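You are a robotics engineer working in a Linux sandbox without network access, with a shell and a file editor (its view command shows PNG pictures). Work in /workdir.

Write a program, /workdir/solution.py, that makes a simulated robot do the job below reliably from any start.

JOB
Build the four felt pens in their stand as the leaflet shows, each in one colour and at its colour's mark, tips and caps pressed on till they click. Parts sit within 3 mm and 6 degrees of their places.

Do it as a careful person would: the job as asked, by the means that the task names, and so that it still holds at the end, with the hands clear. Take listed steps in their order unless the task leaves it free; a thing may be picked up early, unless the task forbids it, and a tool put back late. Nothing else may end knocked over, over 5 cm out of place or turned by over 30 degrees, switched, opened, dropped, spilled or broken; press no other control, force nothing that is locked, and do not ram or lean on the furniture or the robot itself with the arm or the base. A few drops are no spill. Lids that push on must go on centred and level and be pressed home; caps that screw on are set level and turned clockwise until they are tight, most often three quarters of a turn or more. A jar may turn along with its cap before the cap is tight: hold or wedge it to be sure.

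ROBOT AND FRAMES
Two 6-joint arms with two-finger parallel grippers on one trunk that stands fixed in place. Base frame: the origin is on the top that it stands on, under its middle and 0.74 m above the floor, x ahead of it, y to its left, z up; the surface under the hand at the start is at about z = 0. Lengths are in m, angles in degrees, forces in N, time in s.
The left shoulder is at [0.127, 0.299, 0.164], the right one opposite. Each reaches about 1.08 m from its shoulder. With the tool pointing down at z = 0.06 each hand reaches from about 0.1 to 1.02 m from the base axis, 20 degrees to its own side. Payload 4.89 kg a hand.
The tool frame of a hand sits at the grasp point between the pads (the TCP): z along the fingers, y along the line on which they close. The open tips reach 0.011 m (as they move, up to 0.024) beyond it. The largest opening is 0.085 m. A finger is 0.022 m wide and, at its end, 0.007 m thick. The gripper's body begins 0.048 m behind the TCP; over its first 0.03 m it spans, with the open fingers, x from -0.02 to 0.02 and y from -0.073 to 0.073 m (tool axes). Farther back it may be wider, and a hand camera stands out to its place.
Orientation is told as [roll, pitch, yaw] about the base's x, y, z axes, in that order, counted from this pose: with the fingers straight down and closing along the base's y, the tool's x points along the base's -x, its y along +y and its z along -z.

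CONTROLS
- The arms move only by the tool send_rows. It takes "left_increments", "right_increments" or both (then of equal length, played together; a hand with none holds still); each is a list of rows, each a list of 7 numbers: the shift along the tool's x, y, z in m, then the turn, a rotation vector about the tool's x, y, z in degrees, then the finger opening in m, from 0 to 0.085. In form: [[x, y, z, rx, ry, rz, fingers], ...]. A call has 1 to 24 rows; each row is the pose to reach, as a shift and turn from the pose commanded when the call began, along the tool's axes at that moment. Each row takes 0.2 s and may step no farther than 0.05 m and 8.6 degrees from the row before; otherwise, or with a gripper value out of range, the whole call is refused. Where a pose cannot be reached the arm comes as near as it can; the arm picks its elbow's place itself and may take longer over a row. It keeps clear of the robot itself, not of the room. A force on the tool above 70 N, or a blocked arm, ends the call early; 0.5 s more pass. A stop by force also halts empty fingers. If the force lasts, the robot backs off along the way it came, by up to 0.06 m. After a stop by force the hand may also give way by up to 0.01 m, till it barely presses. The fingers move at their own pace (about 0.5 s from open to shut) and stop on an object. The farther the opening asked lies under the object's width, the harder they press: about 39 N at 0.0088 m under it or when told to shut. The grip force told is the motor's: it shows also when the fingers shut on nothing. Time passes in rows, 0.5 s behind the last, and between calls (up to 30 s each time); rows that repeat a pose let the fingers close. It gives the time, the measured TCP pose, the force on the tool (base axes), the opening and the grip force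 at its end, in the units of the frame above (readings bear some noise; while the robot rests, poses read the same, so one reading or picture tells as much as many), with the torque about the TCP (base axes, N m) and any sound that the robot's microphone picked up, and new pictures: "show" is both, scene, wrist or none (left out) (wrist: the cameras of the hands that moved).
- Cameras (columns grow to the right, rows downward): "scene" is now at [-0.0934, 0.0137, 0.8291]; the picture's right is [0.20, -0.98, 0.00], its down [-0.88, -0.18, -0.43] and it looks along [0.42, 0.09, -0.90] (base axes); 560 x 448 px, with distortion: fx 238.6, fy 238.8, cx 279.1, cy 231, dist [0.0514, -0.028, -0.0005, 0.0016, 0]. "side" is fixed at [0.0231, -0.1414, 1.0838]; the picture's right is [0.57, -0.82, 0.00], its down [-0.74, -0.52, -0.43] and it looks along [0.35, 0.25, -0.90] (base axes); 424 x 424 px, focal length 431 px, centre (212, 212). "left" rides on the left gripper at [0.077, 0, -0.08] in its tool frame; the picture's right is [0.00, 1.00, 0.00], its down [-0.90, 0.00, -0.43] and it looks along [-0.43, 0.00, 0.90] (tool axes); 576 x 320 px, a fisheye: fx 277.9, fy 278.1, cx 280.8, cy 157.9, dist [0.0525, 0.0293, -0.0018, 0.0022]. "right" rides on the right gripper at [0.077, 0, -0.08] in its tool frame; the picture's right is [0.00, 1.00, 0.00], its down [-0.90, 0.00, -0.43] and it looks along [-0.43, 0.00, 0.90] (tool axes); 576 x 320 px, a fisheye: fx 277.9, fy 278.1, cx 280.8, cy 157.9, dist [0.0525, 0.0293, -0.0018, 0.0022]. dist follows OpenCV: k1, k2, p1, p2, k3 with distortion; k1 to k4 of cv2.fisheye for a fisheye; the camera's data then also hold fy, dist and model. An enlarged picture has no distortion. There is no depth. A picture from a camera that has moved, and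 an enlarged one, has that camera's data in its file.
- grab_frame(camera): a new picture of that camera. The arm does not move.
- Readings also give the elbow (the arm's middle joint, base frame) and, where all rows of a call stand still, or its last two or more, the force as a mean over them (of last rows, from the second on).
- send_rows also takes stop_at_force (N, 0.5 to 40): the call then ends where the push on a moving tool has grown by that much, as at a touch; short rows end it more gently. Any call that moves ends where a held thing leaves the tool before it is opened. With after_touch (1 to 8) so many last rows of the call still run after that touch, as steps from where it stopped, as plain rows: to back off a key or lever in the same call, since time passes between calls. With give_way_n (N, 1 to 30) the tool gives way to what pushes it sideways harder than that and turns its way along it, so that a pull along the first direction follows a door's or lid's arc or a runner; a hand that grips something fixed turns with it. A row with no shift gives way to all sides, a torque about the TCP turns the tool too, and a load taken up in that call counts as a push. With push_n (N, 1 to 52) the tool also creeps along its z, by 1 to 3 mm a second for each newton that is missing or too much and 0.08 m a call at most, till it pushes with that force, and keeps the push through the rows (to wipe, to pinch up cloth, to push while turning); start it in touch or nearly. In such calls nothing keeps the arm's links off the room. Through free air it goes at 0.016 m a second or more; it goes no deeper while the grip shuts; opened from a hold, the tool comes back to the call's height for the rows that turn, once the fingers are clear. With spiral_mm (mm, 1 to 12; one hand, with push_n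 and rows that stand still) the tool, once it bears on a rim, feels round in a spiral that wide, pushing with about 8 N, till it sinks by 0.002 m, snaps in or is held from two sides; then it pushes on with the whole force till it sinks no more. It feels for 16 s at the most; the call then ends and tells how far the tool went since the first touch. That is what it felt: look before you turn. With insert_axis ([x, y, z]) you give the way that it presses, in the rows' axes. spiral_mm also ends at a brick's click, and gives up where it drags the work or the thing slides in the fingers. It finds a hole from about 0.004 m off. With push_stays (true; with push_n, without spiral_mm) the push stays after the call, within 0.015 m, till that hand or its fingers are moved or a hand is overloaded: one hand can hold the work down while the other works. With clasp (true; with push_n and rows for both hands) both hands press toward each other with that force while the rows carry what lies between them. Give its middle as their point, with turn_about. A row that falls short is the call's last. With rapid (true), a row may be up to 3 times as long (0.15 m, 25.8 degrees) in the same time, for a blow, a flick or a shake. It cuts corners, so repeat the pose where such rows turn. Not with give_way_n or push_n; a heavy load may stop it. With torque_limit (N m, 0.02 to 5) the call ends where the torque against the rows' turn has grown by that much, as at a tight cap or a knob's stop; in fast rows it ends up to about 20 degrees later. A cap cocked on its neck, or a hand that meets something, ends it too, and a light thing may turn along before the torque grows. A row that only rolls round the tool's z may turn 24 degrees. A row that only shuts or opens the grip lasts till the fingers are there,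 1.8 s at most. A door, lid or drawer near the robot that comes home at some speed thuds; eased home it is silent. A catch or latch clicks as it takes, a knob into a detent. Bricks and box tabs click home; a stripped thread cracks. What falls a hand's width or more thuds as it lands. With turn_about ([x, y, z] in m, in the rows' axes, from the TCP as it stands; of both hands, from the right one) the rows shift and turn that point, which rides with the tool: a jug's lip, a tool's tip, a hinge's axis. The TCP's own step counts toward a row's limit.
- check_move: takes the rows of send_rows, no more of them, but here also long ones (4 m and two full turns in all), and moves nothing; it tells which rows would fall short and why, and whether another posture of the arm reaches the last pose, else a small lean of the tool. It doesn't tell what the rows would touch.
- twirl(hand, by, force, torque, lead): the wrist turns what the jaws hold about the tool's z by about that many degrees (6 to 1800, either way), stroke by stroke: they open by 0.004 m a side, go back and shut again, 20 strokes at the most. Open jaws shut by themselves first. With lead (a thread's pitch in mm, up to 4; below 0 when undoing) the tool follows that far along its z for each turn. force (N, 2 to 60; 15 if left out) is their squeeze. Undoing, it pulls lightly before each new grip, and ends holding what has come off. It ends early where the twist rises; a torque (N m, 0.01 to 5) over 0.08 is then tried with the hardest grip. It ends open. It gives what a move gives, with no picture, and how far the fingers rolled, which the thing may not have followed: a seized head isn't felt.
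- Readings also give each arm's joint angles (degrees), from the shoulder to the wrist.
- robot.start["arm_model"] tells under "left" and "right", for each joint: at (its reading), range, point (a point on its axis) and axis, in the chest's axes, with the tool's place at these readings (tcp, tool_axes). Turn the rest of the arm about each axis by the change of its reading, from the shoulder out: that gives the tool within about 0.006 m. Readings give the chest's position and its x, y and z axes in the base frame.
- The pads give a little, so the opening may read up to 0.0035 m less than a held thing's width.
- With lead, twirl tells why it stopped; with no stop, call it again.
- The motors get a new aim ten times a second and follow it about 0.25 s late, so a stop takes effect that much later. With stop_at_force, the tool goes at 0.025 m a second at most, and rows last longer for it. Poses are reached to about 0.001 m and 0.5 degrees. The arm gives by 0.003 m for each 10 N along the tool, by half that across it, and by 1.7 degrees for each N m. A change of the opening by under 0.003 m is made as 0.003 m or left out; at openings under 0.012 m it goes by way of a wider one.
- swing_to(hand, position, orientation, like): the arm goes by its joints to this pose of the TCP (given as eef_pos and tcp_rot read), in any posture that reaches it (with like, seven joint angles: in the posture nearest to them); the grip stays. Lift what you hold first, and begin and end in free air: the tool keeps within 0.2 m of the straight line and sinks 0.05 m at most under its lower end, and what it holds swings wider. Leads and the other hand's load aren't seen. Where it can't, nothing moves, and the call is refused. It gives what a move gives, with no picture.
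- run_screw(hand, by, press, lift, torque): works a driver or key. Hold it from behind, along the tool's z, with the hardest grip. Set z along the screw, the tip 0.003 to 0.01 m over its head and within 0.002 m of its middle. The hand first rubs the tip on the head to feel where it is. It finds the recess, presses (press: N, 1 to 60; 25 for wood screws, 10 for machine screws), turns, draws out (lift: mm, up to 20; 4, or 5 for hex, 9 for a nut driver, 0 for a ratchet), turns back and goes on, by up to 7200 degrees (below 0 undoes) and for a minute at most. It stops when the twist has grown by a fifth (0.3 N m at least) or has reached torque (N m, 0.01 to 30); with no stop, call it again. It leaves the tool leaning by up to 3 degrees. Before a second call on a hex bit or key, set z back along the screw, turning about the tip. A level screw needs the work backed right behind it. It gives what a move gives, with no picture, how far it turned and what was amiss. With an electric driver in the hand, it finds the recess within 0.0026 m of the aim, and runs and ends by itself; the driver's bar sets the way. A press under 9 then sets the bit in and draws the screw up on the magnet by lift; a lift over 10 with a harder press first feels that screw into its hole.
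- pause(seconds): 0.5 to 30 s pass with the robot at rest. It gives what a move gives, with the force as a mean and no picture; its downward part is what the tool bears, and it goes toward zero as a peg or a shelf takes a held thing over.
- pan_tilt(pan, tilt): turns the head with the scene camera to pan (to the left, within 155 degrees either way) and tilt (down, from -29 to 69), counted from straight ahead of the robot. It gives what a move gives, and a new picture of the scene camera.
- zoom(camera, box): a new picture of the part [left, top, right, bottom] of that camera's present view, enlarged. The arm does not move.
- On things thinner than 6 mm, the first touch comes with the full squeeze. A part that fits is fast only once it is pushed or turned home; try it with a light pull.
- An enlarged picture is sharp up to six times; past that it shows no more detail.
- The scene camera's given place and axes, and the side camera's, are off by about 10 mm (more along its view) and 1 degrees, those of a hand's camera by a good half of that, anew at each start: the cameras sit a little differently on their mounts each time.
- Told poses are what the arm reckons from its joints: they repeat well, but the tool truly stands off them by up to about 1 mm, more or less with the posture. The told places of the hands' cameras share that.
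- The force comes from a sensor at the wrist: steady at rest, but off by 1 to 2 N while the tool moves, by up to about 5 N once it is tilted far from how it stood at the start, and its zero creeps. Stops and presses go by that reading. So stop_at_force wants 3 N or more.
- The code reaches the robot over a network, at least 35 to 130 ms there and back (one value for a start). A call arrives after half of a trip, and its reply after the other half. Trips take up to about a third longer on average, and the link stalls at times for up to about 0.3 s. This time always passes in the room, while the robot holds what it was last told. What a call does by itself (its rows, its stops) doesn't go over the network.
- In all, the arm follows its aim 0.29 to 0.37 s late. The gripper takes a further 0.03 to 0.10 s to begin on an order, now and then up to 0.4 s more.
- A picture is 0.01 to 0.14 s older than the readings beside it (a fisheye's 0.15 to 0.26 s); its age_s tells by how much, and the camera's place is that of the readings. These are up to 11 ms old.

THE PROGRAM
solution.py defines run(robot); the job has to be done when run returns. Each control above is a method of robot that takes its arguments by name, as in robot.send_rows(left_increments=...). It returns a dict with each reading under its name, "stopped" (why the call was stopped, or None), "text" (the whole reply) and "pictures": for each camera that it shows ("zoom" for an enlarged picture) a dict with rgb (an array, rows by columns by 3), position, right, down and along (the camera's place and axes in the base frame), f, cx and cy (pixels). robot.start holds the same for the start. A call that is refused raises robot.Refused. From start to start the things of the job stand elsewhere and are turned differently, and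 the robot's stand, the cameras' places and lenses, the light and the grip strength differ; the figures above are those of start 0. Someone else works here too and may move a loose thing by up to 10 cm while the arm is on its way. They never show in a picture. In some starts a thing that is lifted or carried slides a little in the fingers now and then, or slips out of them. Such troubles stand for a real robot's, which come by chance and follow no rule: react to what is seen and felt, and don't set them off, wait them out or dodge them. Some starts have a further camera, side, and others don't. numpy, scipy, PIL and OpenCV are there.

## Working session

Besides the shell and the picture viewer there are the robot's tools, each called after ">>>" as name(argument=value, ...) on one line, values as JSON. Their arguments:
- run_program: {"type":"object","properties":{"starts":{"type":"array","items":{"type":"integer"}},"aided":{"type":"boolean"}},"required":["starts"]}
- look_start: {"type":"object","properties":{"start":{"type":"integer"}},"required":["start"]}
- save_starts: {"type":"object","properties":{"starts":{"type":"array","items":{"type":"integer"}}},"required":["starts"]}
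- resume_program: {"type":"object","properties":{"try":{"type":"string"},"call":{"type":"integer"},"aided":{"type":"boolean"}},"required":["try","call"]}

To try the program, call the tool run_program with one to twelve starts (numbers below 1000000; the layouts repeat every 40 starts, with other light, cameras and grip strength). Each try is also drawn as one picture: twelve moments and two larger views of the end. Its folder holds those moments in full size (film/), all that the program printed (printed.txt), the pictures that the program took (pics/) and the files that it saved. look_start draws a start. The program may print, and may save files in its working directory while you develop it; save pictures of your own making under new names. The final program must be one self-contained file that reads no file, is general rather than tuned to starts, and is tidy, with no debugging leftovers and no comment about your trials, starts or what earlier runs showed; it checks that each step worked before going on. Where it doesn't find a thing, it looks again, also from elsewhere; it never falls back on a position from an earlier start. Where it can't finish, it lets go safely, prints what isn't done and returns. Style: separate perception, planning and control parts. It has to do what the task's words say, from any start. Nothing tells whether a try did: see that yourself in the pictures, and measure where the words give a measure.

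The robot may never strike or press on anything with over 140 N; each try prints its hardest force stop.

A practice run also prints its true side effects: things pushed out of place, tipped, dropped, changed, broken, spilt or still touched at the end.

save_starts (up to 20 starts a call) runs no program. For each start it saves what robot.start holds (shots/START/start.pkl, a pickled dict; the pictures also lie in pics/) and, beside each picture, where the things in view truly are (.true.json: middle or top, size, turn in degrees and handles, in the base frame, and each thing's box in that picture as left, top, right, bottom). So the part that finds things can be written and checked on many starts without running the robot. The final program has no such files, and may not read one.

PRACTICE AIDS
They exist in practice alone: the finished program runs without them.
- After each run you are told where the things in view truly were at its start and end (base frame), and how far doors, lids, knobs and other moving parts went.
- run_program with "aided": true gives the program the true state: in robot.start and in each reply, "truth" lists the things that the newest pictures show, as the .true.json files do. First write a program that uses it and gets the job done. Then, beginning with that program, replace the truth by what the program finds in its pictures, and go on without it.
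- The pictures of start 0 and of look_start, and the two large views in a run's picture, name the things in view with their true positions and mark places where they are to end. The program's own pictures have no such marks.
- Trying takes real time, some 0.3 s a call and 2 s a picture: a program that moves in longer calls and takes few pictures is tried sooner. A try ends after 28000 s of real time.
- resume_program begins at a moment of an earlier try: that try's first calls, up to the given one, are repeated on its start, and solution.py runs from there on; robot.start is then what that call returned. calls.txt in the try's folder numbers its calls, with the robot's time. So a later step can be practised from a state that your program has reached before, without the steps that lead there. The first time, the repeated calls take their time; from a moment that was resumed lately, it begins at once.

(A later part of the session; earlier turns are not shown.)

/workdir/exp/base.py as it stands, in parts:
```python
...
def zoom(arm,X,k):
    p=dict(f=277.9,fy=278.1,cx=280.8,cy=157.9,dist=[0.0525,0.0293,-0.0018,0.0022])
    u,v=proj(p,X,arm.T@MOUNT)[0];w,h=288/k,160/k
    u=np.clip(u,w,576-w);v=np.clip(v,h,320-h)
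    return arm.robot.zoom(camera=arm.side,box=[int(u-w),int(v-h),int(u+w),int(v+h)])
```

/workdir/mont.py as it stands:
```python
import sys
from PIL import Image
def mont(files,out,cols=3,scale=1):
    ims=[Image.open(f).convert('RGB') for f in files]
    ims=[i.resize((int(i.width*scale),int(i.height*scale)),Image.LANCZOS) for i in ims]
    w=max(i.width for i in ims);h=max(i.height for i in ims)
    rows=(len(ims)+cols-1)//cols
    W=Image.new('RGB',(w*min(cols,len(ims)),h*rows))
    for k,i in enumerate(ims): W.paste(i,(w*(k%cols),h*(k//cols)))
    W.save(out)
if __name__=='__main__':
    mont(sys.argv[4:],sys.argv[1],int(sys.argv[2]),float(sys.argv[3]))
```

>>> run_program(starts=[1,2,4,5,6,7,10,11,12,14,15,17], aided=true)

```text
start 1: the program ran to its end; ended at 58 s after 48 calls; force stops 0; side effects: none; picture: runs/009_start1/film.png
truly, at the start (base frame, m): pen stand middle [0.296, -0.016, 0.015], turned 143.0 degrees; felt pen barrel middle [0.333, 0.233, 0.048], turned -102.0 degrees; ink core middle [0.282, 0.302, 0.039], turned -102.0 degrees; felt pen barrel middle [0.356, 0.343, 0.048], turned -102.0 degrees; ink core middle [0.258, 0.192, 0.039], turned -102.0 degrees; felt pen barrel middle [0.321, 0.179, 0.048], turned -102.0 degrees; ink core middle [0.294, 0.356, 0.039], turned -102.0 degrees; felt pen barrel middle [0.344, 0.288, 0.048], turned -102.0 degrees; ink core middle [0.27, 0.247, 0.039], turned -102.0 degrees; felt pen tip middle [0.208, -0.327, 0.007], turned 123.0 degrees; felt pen cap middle [0.345, -0.207, 0.025], turned 69.0 degrees; felt pen tip middle [0.283, -0.283, 0.027], turned -90.0 degrees; felt pen cap middle [0.335, -0.15, 0.025], turned -76.0 degrees; felt pen tip middle [0.187, -0.231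, 0.007], turned 65.0 degrees; felt pen cap middle [0.368, -0.26, 0.025], turned 163.0 degrees; felt pen tip middle [0.283, -0.171, 0.027], turned -90.0 degrees
truly, at the end (base frame, m): pen stand middle [0.296, -0.016, 0.015], turned 143.0 degrees; felt pen barrel middle [0.333, 0.233, 0.048], turned -102.0 degrees; ink core middle [0.282, 0.302, 0.039], turned -102.0 degrees; felt pen barrel middle [0.356, 0.343, 0.048], turned -102.0 degrees; ink core middle [0.258, 0.192, 0.039], turned -102.0 degrees; felt pen barrel middle [0.321, 0.179, 0.048], turned -102.0 degrees; ink core middle [0.294, 0.356, 0.039], turned -102.0 degrees; felt pen barrel middle [0.344, 0.288, 0.048], turned -102.0 degrees; ink core middle [0.27, 0.247, 0.039], turned -102.0 degrees; felt pen tip middle [0.208, -0.327, 0.007], turned 123.0 degrees; felt pen cap middle [0.345, -0.207, 0.025], turned 69.0 degrees; felt pen tip middle [0.283, -0.283, 0.027], turned -90.0 degrees; felt pen cap middle [0.335, -0.15, 0.025], turned -76.0 degrees; felt pen tip middle [0.187, -0.231, 0.007], turned 65.0 degrees; felt pen cap middle [0.368, -0.26, 0.025], turned 163.0 degrees; felt pen tip middle [0.283, -0.171, 0.027], turned -90.0 degrees
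 32.2 [0.3793 0.3803 0.3298] [-0.7  0.3 -0.2] [-0.3  0.   0.2] F [-0.1  0.1  0.3] w 0.0196 0.1 []
 57.6 [ 0.3798 -0.3605  0.3302] [-0.2 -0.5  0.2] [ 0.2 -0.1  0.1] F [ 0.2  0.4 -0.2] w 0.02 0.0 []

start 2: the program ran to its end; ended at 58 s after 48 calls; force stops 0; side effects: none; picture: runs/009_start2/film.png
truly, at the start (base frame, m): pen stand middle [0.337, 0.179, 0.015], turned 9.0 degrees; felt pen barrel middle [0.339, 0.359, 0.048], turned -93.0 degrees; ink core middle [0.278, 0.419, 0.039], turned -93.0 degrees; felt pen barrel middle [0.345, 0.471, 0.048], turned -93.0 degrees; ink core middle [0.272, 0.307, 0.039], turned -93.0 degrees; felt pen barrel middle [0.336, 0.303, 0.048], turned -93.0 degrees; ink core middle [0.281, 0.475, 0.039], turned -93.0 degrees; felt pen barrel middle [0.342, 0.415, 0.048], turned -93.0 degrees; ink core middle [0.275, 0.363, 0.039], turned -93.0 degrees; felt pen tip middle [0.208, -0.247, 0.007], turned -59.0 degrees; felt pen cap middle [0.332, -0.133, 0.025], turned 15.0 degrees; felt pen tip middle [0.205, -0.164, 0.007], turned 157.0 degrees; felt pen cap middle [0.328, -0.069, 0.025], turned -31.0 degrees; felt pen tip middle [0.215, -0.106, 0.007], turned -25.0 degrees; felt pen cap middle [0.348, -0.183, 0.041], turned 0.0 degrees; felt pen tip middle [0.201, -0.066, 0.007], turned 74.0 degrees
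truly, at the end (base frame, m): pen stand middle [0.337, 0.179, 0.015], turned 9.0 degrees; felt pen barrel middle [0.339, 0.359, 0.048], turned -93.0 degrees; ink core middle [0.278, 0.419, 0.039], turned -93.0 degrees; felt pen barrel middle [0.345, 0.471, 0.048], turned -93.0 degrees; ink core middle [0.272, 0.307, 0.039], turned -93.0 degrees; felt pen barrel middle [0.336, 0.303, 0.048], turned -93.0 degrees; ink core middle [0.281, 0.475, 0.039], turned -93.0 degrees; felt pen barrel middle [0.342, 0.415, 0.048], turned -93.0 degrees; ink core middle [0.275, 0.363, 0.039], turned -93.0 degrees; felt pen tip middle [0.208, -0.247, 0.007], turned -59.0 degrees; felt pen cap middle [0.332, -0.133, 0.025], turned 15.0 degrees; felt pen tip middle [0.205, -0.164, 0.007], turned 157.0 degrees; felt pen cap middle [0.328, -0.069, 0.025], turned -31.0 degrees; felt pen tip middle [0.215, -0.106, 0.007], turned -25.0 degrees; felt pen cap middle [0.348, -0.183, 0.041], turned 0.0 degrees; felt pen tip middle [0.201, -0.066, 0.007], turned 74.0 degrees
 31.7 [0.38   0.3801 0.33  ] [0.  0.1 0. ] [-0.2 -0.1 -0.1] F [ 0.1  0.  -0.3] w 0.0201 0.1 []
 57.8 [ 0.3797 -0.3599  0.3299] [-0.3  0.1 -0.1] [ 0.3 -0.1  0.1] F [-0.7  0.3 -0.5] w 0.0201 0.0 []

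start 4: the program ran to its end; ended at 58 s after 48 calls; force stops 0; side effects: none; picture: runs/009_start4/film.png
truly, at the start (base frame, m): pen stand middle [0.213, 0.003, 0.015], turned 18.0 degrees; felt pen barrel middle [0.28, 0.301, 0.048], turned -100.0 degrees; ink core middle [0.227, 0.367, 0.039], turned -100.0 degrees; felt pen barrel middle [0.3, 0.411, 0.048], turned -100.0 degrees; ink core middle [0.207, 0.257, 0.039], turned -100.0 degrees; felt pen barrel middle [0.27, 0.246, 0.048], turned -100.0 degrees; ink core middle [0.237, 0.422, 0.039], turned -100.0 degrees; felt pen barrel middle [0.29, 0.356, 0.048], turned -100.0 degrees; ink core middle [0.217, 0.312, 0.039], turned -100.0 degrees; felt pen tip middle [0.233, -0.289, 0.027], turned -90.0 degrees; felt pen cap middle [0.319, -0.178, 0.025], turned 134.0 degrees; felt pen tip middle [0.233, -0.233, 0.027], turned -90.0 degrees; felt pen cap middle [0.36, -0.087, 0.008], turned 94.0 degrees; felt pen tip middle [0.233, -0.177, 0.027], turned -90.0 degrees; felt pen cap middle [0.377, -0.262, 0.008], turned -10.0 degrees; felt pen tip middle [0.186, -0.149, 0.007], turned -105.0 degrees
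truly, at the end (base frame, m): pen stand middle [0.213, 0.003, 0.015], turned 18.0 degrees; felt pen barrel middle [0.28, 0.301, 0.048], turned -100.0 degrees; ink core middle [0.227, 0.367, 0.039], turned -100.0 degrees; felt pen barrel middle [0.3, 0.411, 0.048], turned -100.0 degrees; ink core middle [0.207, 0.257, 0.039], turned -100.0 degrees; felt pen barrel middle [0.27, 0.246, 0.048], turned -100.0 degrees; ink core middle [0.237, 0.422, 0.039], turned -100.0 degrees; felt pen barrel middle [0.29, 0.356, 0.048], turned -100.0 degrees; ink core middle [0.217, 0.312, 0.039], turned -100.0 degrees; felt pen tip middle [0.233, -0.289, 0.027], turned -90.0 degrees; felt pen cap middle [0.319, -0.178, 0.025], turned 134.0 degrees; felt pen tip middle [0.233, -0.233, 0.027], turned -90.0 degrees; felt pen cap middle [0.36, -0.087, 0.008], turned 94.0 degrees; felt pen tip middle [0.233, -0.177, 0.027], turned -90.0 degrees; felt pen cap middle [0.377, -0.262, 0.008], turned -10.0 degrees; felt pen tip middle [0.186, -0.149, 0.007], turned -105.0 degrees
 31.9 [0.3797 0.3799 0.3303] [-0.3 -0.1  0.3] [-0.1 -0.1 -0.2] F [ 0.  -0.7  0. ] w 0.0201 0.0 []
 57.6 [ 0.3798 -0.3609  0.3301] [-0.2 -0.9  0.1] [0.2 0.2 0.1] F [-0.3  0.3 -0.1] w 0.0205 0.1 []

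start 5: the program ran to its end; ended at 62 s after 48 calls; force stops 0; side effects: none; picture: runs/009_start5/film.png
truly, at the start (base frame, m): pen stand middle [0.293, 0.042, 0.015], turned 15.0 degrees; felt pen barrel middle [0.34, 0.293, 0.048], turned -86.0 degrees; ink core middle [0.273, 0.345, 0.039], turned -86.0 degrees; felt pen barrel middle [0.333, 0.405, 0.048], turned -86.0 degrees; ink core middle [0.28, 0.233, 0.039], turned -86.0 degrees; felt pen barrel middle [0.344, 0.237, 0.048], turned -86.0 degrees; ink core middle [0.269, 0.401, 0.039], turned -86.0 degrees; felt pen barrel middle [0.337, 0.349, 0.048], turned -86.0 degrees; ink core middle [0.277, 0.289, 0.039], turned -86.0 degrees; felt pen tip middle [0.234, -0.286, 0.007], turned -122.0 degrees; felt pen cap middle [0.31, -0.187, 0.025], turned -103.0 degrees; felt pen tip middle [0.229, -0.249, 0.007], turned -51.0 degrees; felt pen cap middle [0.421, -0.111, 0.008], turned 63.0 degrees; felt pen tip middle [0.239, -0.181, 0.007], turned -105.0 degrees; felt pen cap middle [0.319, -0.251, 0.025], turned 99.0 degrees; felt pen tip middle [0.283, -0.121, 0.027], turned -90.0 degrees
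truly, at the end (base frame, m): pen stand middle [0.293, 0.042, 0.015], turned 15.0 degrees; felt pen barrel middle [0.34, 0.293, 0.048], turned -86.0 degrees; ink core middle [0.273, 0.345, 0.039], turned -86.0 degrees; felt pen barrel middle [0.333, 0.405, 0.048], turned -86.0 degrees; ink core middle [0.28, 0.233, 0.039], turned -86.0 degrees; felt pen barrel middle [0.344, 0.237, 0.048], turned -86.0 degrees; ink core middle [0.269, 0.401, 0.039], turned -86.0 degrees; felt pen barrel middle [0.337, 0.349, 0.048], turned -86.0 degrees; ink core middle [0.277, 0.289, 0.039], turned -86.0 degrees; felt pen tip middle [0.234, -0.286, 0.007], turned -122.0 degrees; felt pen cap middle [0.31, -0.187, 0.025], turned -103.0 degrees; felt pen tip middle [0.229, -0.249, 0.007], turned -51.0 degrees; felt pen cap middle [0.421, -0.111, 0.008], turned 63.0 degrees; felt pen tip middle [0.239, -0.181, 0.007], turned -105.0 degrees; felt pen cap middle [0.319, -0.251, 0.025], turned 99.0 degrees; felt pen tip middle [0.283, -0.121, 0.027], turned -90.0 degrees
 33.9 [0.3802 0.3798 0.33  ] [ 0.2 -0.2  0. ] [ 0.1  0.  -0.1] F [-0.3 -0.7 -0.5] w 0.0196 0.0 []
 61.4 [ 0.3799 -0.3604  0.3301] [-0.1 -0.4  0.1] [0.2 0.1 0.1] F [0.  0.3 0.5] w 0.0196 0.0 []

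start 6: the program ran to its end; ended at 61 s after 49 calls; force stops 0; side effects: none; picture: runs/009_start6/film.png
truly, at the start (base frame, m): pen stand middle [0.315, 0.134, 0.015], turned -124.0 degrees; felt pen barrel middle [0.348, 0.358, 0.048], turned -85.0 degrees; ink core middle [0.279, 0.409, 0.039], turned -85.0 degrees; felt pen barrel middle [0.339, 0.47, 0.048], turned -85.0 degrees; ink core middle [0.288, 0.297, 0.039], turned -85.0 degrees; felt pen barrel middle [0.352, 0.302, 0.048], turned -85.0 degrees; ink core middle [0.275, 0.464, 0.039], turned -85.0 degrees; felt pen barrel middle [0.343, 0.414, 0.048], turned -85.0 degrees; ink core middle [0.284, 0.353, 0.039], turned -85.0 degrees; felt pen tip middle [0.236, -0.279, 0.007], turned -96.0 degrees; felt pen cap middle [0.313, -0.122, 0.025], turned -90.0 degrees; felt pen tip middle [0.189, -0.189, 0.007], turned 64.0 degrees; felt pen cap middle [0.367, -0.064, 0.025], turned -180.0 degrees; felt pen tip middle [0.228, -0.093, 0.007], turned 41.0 degrees; felt pen cap middle [0.348, -0.183, 0.041], turned 0.0 degrees; felt pen tip middle [0.283, -0.071, 0.027], turned -90.0 degrees
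truly, at the end (base frame, m): pen stand middle [0.315, 0.134, 0.015], turned -124.0 degrees; felt pen barrel middle [0.348, 0.358, 0.048], turned -85.0 degrees; ink core middle [0.279, 0.409, 0.039], turned -85.0 degrees; felt pen barrel middle [0.339, 0.47, 0.048], turned -85.0 degrees; ink core middle [0.288, 0.297, 0.039], turned -85.0 degrees; felt pen barrel middle [0.352, 0.302, 0.048], turned -85.0 degrees; ink core middle [0.275, 0.464, 0.039], turned -85.0 degrees; felt pen barrel middle [0.343, 0.414, 0.048], turned -85.0 degrees; ink core middle [0.284, 0.353, 0.039], turned -85.0 degrees; felt pen tip middle [0.236, -0.279, 0.007], turned -96.0 degrees; felt pen cap middle [0.313, -0.122, 0.025], turned -90.0 degrees; felt pen tip middle [0.189, -0.189, 0.007], turned 64.0 degrees; felt pen cap middle [0.367, -0.064, 0.025], turned -180.0 degrees; felt pen tip middle [0.228, -0.093, 0.007], turned 41.0 degrees; felt pen cap middle [0.348, -0.183, 0.041], turned 0.0 degrees; felt pen tip middle [0.283, -0.071, 0.027], turned -90.0 degrees
 33.7 [0.3796 0.3797 0.3303] [-0.4 -0.3  0.3] [-0.1  0.  -0.2] F [ 0.6 -0.1 -0.5] w 0.0201 0.1 []
 60.8 [ 0.3794 -0.3592  0.3294] [-0.6  0.8 -0.6] [ 0.2 -0.1  0. ] F [-0.2  0.2 -0.7] w 0.0205 0.0 []

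start 7: the program ran to its end; ended at 58 s after 48 calls; force stops 0; side effects: none; picture: runs/009_start7/film.png
truly, at the start (base frame, m): pen stand middle [0.318, 0.006, 0.015], turned -59.0 degrees; felt pen barrel middle [0.334, 0.263, 0.048], turned -88.0 degrees; ink core middle [0.268, 0.316, 0.039], turned -88.0 degrees; felt pen barrel middle [0.33, 0.375, 0.048], turned -88.0 degrees; ink core middle [0.272, 0.205, 0.039], turned -88.0 degrees; felt pen barrel middle [0.336, 0.207, 0.048], turned -88.0 degrees; ink core middle [0.266, 0.372, 0.039], turned -88.0 degrees; felt pen barrel middle [0.332, 0.319, 0.048], turned -88.0 degrees; ink core middle [0.27, 0.261, 0.039], turned -88.0 degrees; felt pen tip middle [0.212, -0.346, 0.007], turned 159.0 degrees; felt pen cap middle [0.428, -0.256, 0.008], turned 11.0 degrees; felt pen tip middle [0.218, -0.274, 0.007], turned 78.0 degrees; felt pen cap middle [0.348, -0.171, 0.041], turned 0.0 degrees; felt pen tip middle [0.24, -0.226, 0.007], turned 73.0 degrees; felt pen cap middle [0.348, -0.283, 0.041], turned 0.0 degrees; felt pen tip middle [0.207, -0.201, 0.007], turned -70.0 degrees
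truly, at the end (base frame, m): pen stand middle [0.318, 0.006, 0.015], turned -59.0 degrees; felt pen barrel middle [0.334, 0.263, 0.048], turned -88.0 degrees; ink core middle [0.268, 0.316, 0.039], turned -88.0 degrees; felt pen barrel middle [0.33, 0.375, 0.048], turned -88.0 degrees; ink core middle [0.272, 0.205, 0.039], turned -88.0 degrees; felt pen barrel middle [0.336, 0.207, 0.048], turned -88.0 degrees; ink core middle [0.266, 0.372, 0.039], turned -88.0 degrees; felt pen barrel middle [0.332, 0.319, 0.048], turned -88.0 degrees; ink core middle [0.27, 0.261, 0.039], turned -88.0 degrees; felt pen tip middle [0.212, -0.346, 0.007], turned 159.0 degrees; felt pen cap middle [0.428, -0.256, 0.008], turned 11.0 degrees; felt pen tip middle [0.218, -0.274, 0.007], turned 78.0 degrees; felt pen cap middle [0.348, -0.171, 0.041], turned 0.0 degrees; felt pen tip middle [0.24, -0.226, 0.007], turned 73.0 degrees; felt pen cap middle [0.348, -0.283, 0.041], turned 0.0 degrees; felt pen tip middle [0.207, -0.201, 0.007], turned -70.0 degrees
 32.2 [0.3794 0.3801 0.33  ] [-0.6  0.1  0. ] [-0.1  0.2 -0.1] F [ 0.1 -0.3  0. ] w 0.0198 0.1 []
 57.7 [ 0.3798 -0.3597  0.3302] [-0.2  0.3  0.2] [ 0.2  0.2 -0.1] F [ 0.1  0.  -0.2] w 0.0198 0.1 []

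start 10: the program ran to its end; ended at 58 s after 47 calls; force stops 0; side effects: none; picture: runs/009_start10/film.png
truly, at the start (base frame, m): pen stand middle [0.297, -0.02, 0.015], turned -138.0 degrees; felt pen barrel middle [0.326, 0.238, 0.048], turned -94.0 degrees; ink core middle [0.267, 0.298, 0.039], turned -94.0 degrees; felt pen barrel middle [0.335, 0.349, 0.048], turned -94.0 degrees; ink core middle [0.258, 0.187, 0.039], turned -94.0 degrees; felt pen barrel middle [0.322, 0.182, 0.048], turned -94.0 degrees; ink core middle [0.271, 0.354, 0.039], turned -94.0 degrees; felt pen barrel middle [0.331, 0.294, 0.048], turned -94.0 degrees; ink core middle [0.263, 0.243, 0.039], turned -94.0 degrees; felt pen tip middle [0.321, -0.382, 0.007], turned 170.0 degrees; felt pen cap middle [0.354, -0.204, 0.024], turned 57.0 degrees; felt pen tip middle [0.231, -0.296, 0.007], turned 113.0 degrees; felt pen cap middle [0.431, -0.117, 0.008], turned -26.0 degrees; felt pen tip middle [0.283, -0.227, 0.027], turned -90.0 degrees; felt pen cap middle [0.387, -0.306, 0.022], turned 99.0 degrees; felt pen tip middle [0.237, -0.157, 0.007], turned -56.0 degrees
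truly, at the end (base frame, m): pen stand middle [0.297, -0.02, 0.015], turned -138.0 degrees; felt pen barrel middle [0.326, 0.238, 0.048], turned -94.0 degrees; ink core middle [0.267, 0.298, 0.039], turned -94.0 degrees; felt pen barrel middle [0.335, 0.349, 0.048], turned -94.0 degrees; ink core middle [0.258, 0.187, 0.039], turned -94.0 degrees; felt pen barrel middle [0.322, 0.182, 0.048], turned -94.0 degrees; ink core middle [0.271, 0.354, 0.039], turned -94.0 degrees; felt pen barrel middle [0.331, 0.294, 0.048], turned -94.0 degrees; ink core middle [0.263, 0.243, 0.039], turned -94.0 degrees; felt pen tip middle [0.321, -0.382, 0.007], turned 170.0 degrees; felt pen cap middle [0.354, -0.204, 0.024], turned 57.0 degrees; felt pen tip middle [0.231, -0.296, 0.007], turned 113.0 degrees; felt pen cap middle [0.431, -0.117, 0.008], turned -26.0 degrees; felt pen tip middle [0.283, -0.227, 0.027], turned -90.0 degrees; felt pen cap middle [0.387, -0.306, 0.022], turned 99.0 degrees; felt pen tip middle [0.237, -0.157, 0.007], turned -56.0 degrees
 31.8 [0.3795 0.3796 0.3295] [-0.5 -0.4 -0.5] [-0.1 -0.1  0.1] F [-0.3 -0.5  0.1] w 0.0197 0.0 []
 58.3 [ 0.3798 -0.3601  0.33  ] [-0.2 -0.1  0. ] [ 0.2  0.  -0.1] F [ 0.2  0.6 -0.3] w 0.0204 0.0 []

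start 11: the program ran to its end; ended at 60 s after 47 calls; force stops 0; side effects: none; picture: runs/009_start11/film.png
truly, at the start (base frame, m): pen stand middle [0.276, -0.018, 0.015], turned -6.0 degrees; felt pen barrel middle [0.341, 0.238, 0.048], turned -98.0 degrees; ink core middle [0.285, 0.302, 0.039], turned -98.0 degrees; felt pen barrel middle [0.356, 0.349, 0.048], turned -98.0 degrees; ink core middle [0.27, 0.192, 0.039], turned -98.0 degrees; felt pen barrel middle [0.333, 0.183, 0.048], turned -98.0 degrees; ink core middle [0.293, 0.358, 0.039], turned -98.0 degrees; felt pen barrel middle [0.349, 0.294, 0.048], turned -98.0 degrees; ink core middle [0.278, 0.247, 0.039], turned -98.0 degrees; felt pen tip middle [0.237, -0.336, 0.007], turned 72.0 degrees; felt pen cap middle [0.328, -0.258, 0.025], turned -107.0 degrees; felt pen tip middle [0.283, -0.283, 0.027], turned -90.0 degrees; felt pen cap middle [0.373, -0.13, 0.02], turned -173.0 degrees; felt pen tip middle [0.219, -0.248, 0.007], turned -34.0 degrees; felt pen cap middle [0.368, -0.318, 0.025], turned -14.0 degrees; felt pen tip middle [0.214, -0.193, 0.007], turned -66.0 degrees
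truly, at the end (base frame, m): pen stand middle [0.276, -0.018, 0.015], turned -6.0 degrees; felt pen barrel middle [0.341, 0.238, 0.048], turned -98.0 degrees; ink core middle [0.285, 0.302, 0.039], turned -98.0 degrees; felt pen barrel middle [0.356, 0.349, 0.048], turned -98.0 degrees; ink core middle [0.27, 0.192, 0.039], turned -98.0 degrees; felt pen barrel middle [0.333, 0.183, 0.048], turned -98.0 degrees; ink core middle [0.293, 0.358, 0.039], turned -98.0 degrees; felt pen barrel middle [0.349, 0.294, 0.048], turned -98.0 degrees; ink core middle [0.278, 0.247, 0.039], turned -98.0 degrees; felt pen tip middle [0.237, -0.336, 0.007], turned 72.0 degrees; felt pen cap middle [0.328, -0.258, 0.025], turned -107.0 degrees; felt pen tip middle [0.283, -0.283, 0.027], turned -90.0 degrees; felt pen cap middle [0.373, -0.13, 0.02], turned -173.0 degrees; felt pen tip middle [0.219, -0.248, 0.007], turned -34.0 degrees; felt pen cap middle [0.368, -0.318, 0.025], turned -14.0 degrees; felt pen tip middle [0.214, -0.193, 0.007], turned -66.0 degrees
 32.8 [0.3795 0.3797 0.33  ] [-0.5 -0.3  0. ] [-0.2  0.  -0.2] F [ 0.2 -0.2 -0.4] w 0.0199 0.0 []
 59.7 [ 0.3806 -0.3603  0.3293] [ 0.6 -0.3 -0.7] [0.1 0.1 0.1] F [ 0.1  0.8 -0.8] w 0.0203 0.1 []

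start 12: the program ran to its end; ended at 60 s after 49 calls; force stops 0; side effects: none; picture: runs/009_start12/film.png
truly, at the start (base frame, m): pen stand middle [0.242, 0.091, 0.015], turned -154.0 degrees; felt pen barrel middle [0.28, 0.293, 0.048], turned -98.0 degrees; felt pen barrel middle [0.295, 0.404, 0.048], turned -98.0 degrees; ink core middle [0.21, 0.246, 0.039], turned -98.0 degrees; felt pen barrel middle [0.273, 0.238, 0.048], turned -98.0 degrees; ink core middle [0.232, 0.412, 0.039], turned -98.0 degrees; felt pen barrel middle [0.288, 0.349, 0.048], turned -98.0 degrees; felt pen tip middle [0.255, -0.332, 0.007], turned -162.0 degrees; felt pen cap middle [0.384, -0.15, 0.008], turned 19.0 degrees; felt pen tip middle [0.158, -0.198, 0.007], turned 153.0 degrees; felt pen cap middle [0.273, -0.097, 0.025], turned -152.0 degrees; felt pen tip middle [0.233, -0.177, 0.027], turned -90.0 degrees; felt pen cap middle [0.298, -0.233, 0.041], turned 0.0 degrees; felt pen tip middle [0.233, -0.121, 0.027], turned -90.0 degrees; felt pen cap middle [0.298, -0.289, 0.041], turned 0.0 degrees; pen leaflet middle [0.548, 0.014, 0.133], turned -83.0 degrees
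truly, at the end (base frame, m): pen stand middle [0.242, 0.091, 0.015], turned -154.0 degrees; felt pen barrel middle [0.28, 0.293, 0.048], turned -98.0 degrees; ink core middle [0.224, 0.357, 0.039], turned -98.0 degrees; felt pen barrel middle [0.295, 0.404, 0.048], turned -98.0 degrees; ink core middle [0.21, 0.246, 0.039], turned -98.0 degrees; felt pen barrel middle [0.273, 0.238, 0.048], turned -98.0 degrees; ink core middle [0.232, 0.412, 0.039], turned -98.0 degrees; felt pen barrel middle [0.288, 0.349, 0.048], turned -98.0 degrees; ink core middle [0.217, 0.301, 0.039], turned -98.0 degrees; felt pen tip middle [0.255, -0.332, 0.007], turned -162.0 degrees; felt pen cap middle [0.384, -0.15, 0.008], turned 19.0 degrees; felt pen tip middle [0.158, -0.198, 0.007], turned 153.0 degrees; felt pen cap middle [0.273, -0.097, 0.025], turned -152.0 degrees; felt pen tip middle [0.233, -0.177, 0.027], turned -90.0 degrees; felt pen cap middle [0.298, -0.233, 0.041], turned 0.0 degrees; felt pen tip middle [0.233, -0.121, 0.027], turned -90.0 degrees
 33.4 [0.3797 0.3799 0.3303] [-0.3 -0.1  0.3] [0.  0.  0.1] F [-0.5  0.4 -0.5] w 0.02 0.0 []
 60.0 [ 0.3793 -0.3602  0.3296] [-0.7 -0.2 -0.4] [ 0.1  0.  -0.1] F [ 0.1  0.6 -0.3] w 0.0196 0.0 []

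start 14: the program ran to its end; ended at 59 s after 48 calls; force stops 0; side effects: none; picture: runs/009_start14/film.png
truly, at the start (base frame, m): pen stand middle [0.331, 0.088, 0.015], turned 57.0 degrees; felt pen barrel middle [0.335, 0.32, 0.048], turned -85.0 degrees; ink core middle [0.266, 0.37, 0.039], turned -85.0 degrees; felt pen barrel middle [0.325, 0.431, 0.048], turned -85.0 degrees; ink core middle [0.277, 0.258, 0.039], turned -85.0 degrees; felt pen barrel middle [0.341, 0.264, 0.048], turned -85.0 degrees; ink core middle [0.261, 0.425, 0.039], turned -85.0 degrees; felt pen barrel middle [0.33, 0.376, 0.048], turned -85.0 degrees; ink core middle [0.272, 0.314, 0.039], turned -85.0 degrees; felt pen tip middle [0.232, -0.271, 0.007], turned -119.0 degrees; felt pen cap middle [0.327, -0.188, 0.025], turned 171.0 degrees; felt pen tip middle [0.242, -0.205, 0.007], turned 73.0 degrees; felt pen cap middle [0.392, -0.138, 0.018], turned 89.0 degrees; felt pen tip middle [0.283, -0.177, 0.027], turned -90.0 degrees; felt pen cap middle [0.355, -0.25, 0.025], turned 89.0 degrees; felt pen tip middle [0.238, -0.125, 0.007], turned -61.0 degrees
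truly, at the end (base frame, m): pen stand middle [0.331, 0.088, 0.015], turned 57.0 degrees; felt pen barrel middle [0.335, 0.32, 0.048], turned -85.0 degrees; ink core middle [0.266, 0.37, 0.039], turned -85.0 degrees; felt pen barrel middle [0.325, 0.431, 0.048], turned -85.0 degrees; ink core middle [0.277, 0.258, 0.039], turned -85.0 degrees; felt pen barrel middle [0.341, 0.264, 0.048], turned -85.0 degrees; ink core middle [0.261, 0.425, 0.039], turned -85.0 degrees; felt pen barrel middle [0.33, 0.376, 0.048], turned -85.0 degrees; ink core middle [0.272, 0.314, 0.039], turned -85.0 degrees; felt pen tip middle [0.232, -0.271, 0.007], turned -119.0 degrees; felt pen cap middle [0.327, -0.188, 0.025], turned 171.0 degrees; felt pen tip middle [0.242, -0.205, 0.007], turned 73.0 degrees; felt pen cap middle [0.392, -0.138, 0.018], turned 89.0 degrees; felt pen tip middle [0.283, -0.177, 0.027], turned -90.0 degrees; felt pen cap middle [0.355, -0.25, 0.025], turned 89.0 degrees; felt pen tip middle [0.238, -0.125, 0.007], turned -61.0 degrees
 32.3 [0.3797 0.3804 0.3299] [-0.3  0.4 -0.1] [-0.2 -0.2 -0.2] F [ 0.  -0.5  0. ] w 0.0204 0.1 []
 58.9 [ 0.3798 -0.3595  0.33  ] [-0.2  0.5  0. ] [0.4 0.  0. ] F [-0.3  0.1  0.1] w 0.0196 0.0 []

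start 15: the program ran to its end; ended at 58 s after 47 calls; force stops 0; side effects: none; picture: runs/009_start15/film.png
truly, at the start (base frame, m): pen stand middle [0.264, 0.022, 0.015], turned 12.0 degrees; felt pen barrel middle [0.332, 0.213, 0.048], turned -90.0 degrees; ink core middle [0.268, 0.269, 0.039], turned -90.0 degrees; felt pen barrel middle [0.332, 0.325, 0.048], turned -90.0 degrees; ink core middle [0.267, 0.157, 0.039], turned -90.0 degrees; felt pen barrel middle [0.331, 0.157, 0.048], turned -90.0 degrees; ink core middle [0.268, 0.325, 0.039], turned -90.0 degrees; felt pen barrel middle [0.332, 0.269, 0.048], turned -90.0 degrees; ink core middle [0.268, 0.213, 0.039], turned -90.0 degrees; felt pen tip middle [0.282, -0.434, 0.007], turned 1.0 degrees; felt pen cap middle [0.348, -0.277, 0.041], turned 0.0 degrees; felt pen tip middle [0.242, -0.347, 0.007], turned 86.0 degrees; felt pen cap middle [0.336, -0.17, 0.008], turned 95.0 degrees; felt pen tip middle [0.233, -0.3, 0.007], turned 97.0 degrees; felt pen cap middle [0.426, -0.331, 0.008], turned -119.0 degrees; felt pen tip middle [0.283, -0.221, 0.027], turned -90.0 degrees
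truly, at the end (base frame, m): pen stand middle [0.264, 0.022, 0.015], turned 12.0 degrees; felt pen barrel middle [0.332, 0.213, 0.048], turned -90.0 degrees; ink core middle [0.268, 0.269, 0.039], turned -90.0 degrees; felt pen barrel middle [0.332, 0.325, 0.048], turned -90.0 degrees; ink core middle [0.267, 0.157, 0.039], turned -90.0 degrees; felt pen barrel middle [0.331, 0.157, 0.048], turned -90.0 degrees; ink core middle [0.268, 0.325, 0.039], turned -90.0 degrees; felt pen barrel middle [0.332, 0.269, 0.048], turned -90.0 degrees; ink core middle [0.268, 0.213, 0.039], turned -90.0 degrees; felt pen tip middle [0.282, -0.434, 0.007], turned 1.0 degrees; felt pen cap middle [0.348, -0.277, 0.041], turned 0.0 degrees; felt pen tip middle [0.242, -0.347, 0.007], turned 86.0 degrees; felt pen cap middle [0.336, -0.17, 0.008], turned 95.0 degrees; felt pen tip middle [0.233, -0.3, 0.007], turned 97.0 degrees; felt pen cap middle [0.426, -0.331, 0.008], turned -119.0 degrees; felt pen tip middle [0.283, -0.221, 0.027], turned -90.0 degrees
 31.1 [0.3793 0.3801 0.3298] [-0.7  0.1 -0.2] [-0.2  0.1  0. ] F [0.1 0.5 0.4] w 0.0202 0.1 []
 57.5 [ 0.3795 -0.3601  0.3297] [-0.5 -0.1 -0.3] [ 0.2 -0.1 -0.1] F [-0.1  0.5  0.2] w 0.0205 0.1 []

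start 17: the program ran to its end; ended at 58 s after 48 calls; force stops 0; side effects: none; picture: runs/009_start17/film.png
truly, at the start (base frame, m): pen stand middle [0.332, 0.007, 0.015], turned -142.0 degrees; felt pen barrel middle [0.326, 0.22, 0.048], turned -89.0 degrees; ink core middle [0.261, 0.275, 0.039], turned -89.0 degrees; felt pen barrel middle [0.324, 0.332, 0.048], turned -89.0 degrees; ink core middle [0.262, 0.163, 0.039], turned -89.0 degrees; felt pen barrel middle [0.326, 0.164, 0.048], turned -89.0 degrees; ink core middle [0.26, 0.331, 0.039], turned -89.0 degrees; felt pen barrel middle [0.325, 0.276, 0.048], turned -89.0 degrees; ink core middle [0.262, 0.219, 0.039], turned -89.0 degrees; felt pen tip middle [0.247, -0.388, 0.007], turned 104.0 degrees; felt pen cap middle [0.391, -0.211, 0.008], turned -1.0 degrees; felt pen tip middle [0.206, -0.309, 0.007], turned 46.0 degrees; felt pen cap middle [0.302, -0.113, 0.008], turned 85.0 degrees; felt pen tip middle [0.242, -0.218, 0.007], turned -85.0 degrees; felt pen cap middle [0.348, -0.283, 0.041], turned 0.0 degrees; felt pen tip middle [0.236, -0.173, 0.007], turned -123.0 degrees
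truly, at the end (base frame, m): pen stand middle [0.332, 0.007, 0.015], turned -142.0 degrees; felt pen barrel middle [0.326, 0.22, 0.048], turned -89.0 degrees; ink core middle [0.261, 0.275, 0.039], turned -89.0 degrees; felt pen barrel middle [0.324, 0.332, 0.048], turned -89.0 degrees; ink core middle [0.262, 0.163, 0.039], turned -89.0 degrees; felt pen barrel middle [0.326, 0.164, 0.048], turned -89.0 degrees; ink core middle [0.26, 0.331, 0.039], turned -89.0 degrees; felt pen barrel middle [0.325, 0.276, 0.048], turned -89.0 degrees; ink core middle [0.262, 0.219, 0.039], turned -89.0 degrees; felt pen tip middle [0.247, -0.388, 0.007], turned 104.0 degrees; felt pen cap middle [0.391, -0.211, 0.008], turned -1.0 degrees; felt pen tip middle [0.206, -0.309, 0.007], turned 46.0 degrees; felt pen cap middle [0.302, -0.113, 0.008], turned 85.0 degrees; felt pen tip middle [0.242, -0.218, 0.007], turned -85.0 degrees; felt pen cap middle [0.348, -0.283, 0.041], turned 0.0 degrees; felt pen tip middle [0.236, -0.173, 0.007], turned -123.0 degrees
 33.1 [0.3795 0.3789 0.3298] [-0.5 -1.1 -0.2] [-0.2  0.2  0.2] F [ 0.1 -0.2  0. ] w 0.0199 0.0 []
 58.4 [ 0.3794 -0.3601  0.3296] [-0.6 -0.1 -0.4] [ 0.3 -0.2  0.1] F [-0.2  0.4 -0.3] w 0.0199 0.0 []
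```

```bash
cd /workdir; ls runs; python3 - <<'EOF'
import glob
from mont import mont
ds=sorted(glob.glob('runs/009_*'))+[d for d in sorted(glob.glob('runs/0[12]*'))]
fs=[sorted(glob.glob(d+'/pics/*zoom.png')) for d in ds]
print([len(f) for f in fs])
mont([f[9] for f in fs],'/tmp/a.png',4,0.8)
EOF
```

```text
002_start0
003_start0
004_start0
005_start0
006_start0
007_start0
008_start0
009_start1
009_start10
009_start11
009_start12
009_start14
009_start15
009_start17
009_start2
009_start4
009_start5
009_start6
009_start7
[16, 16, 16, 16, 16, 16, 16, 16, 16, 16, 16, 16]
```

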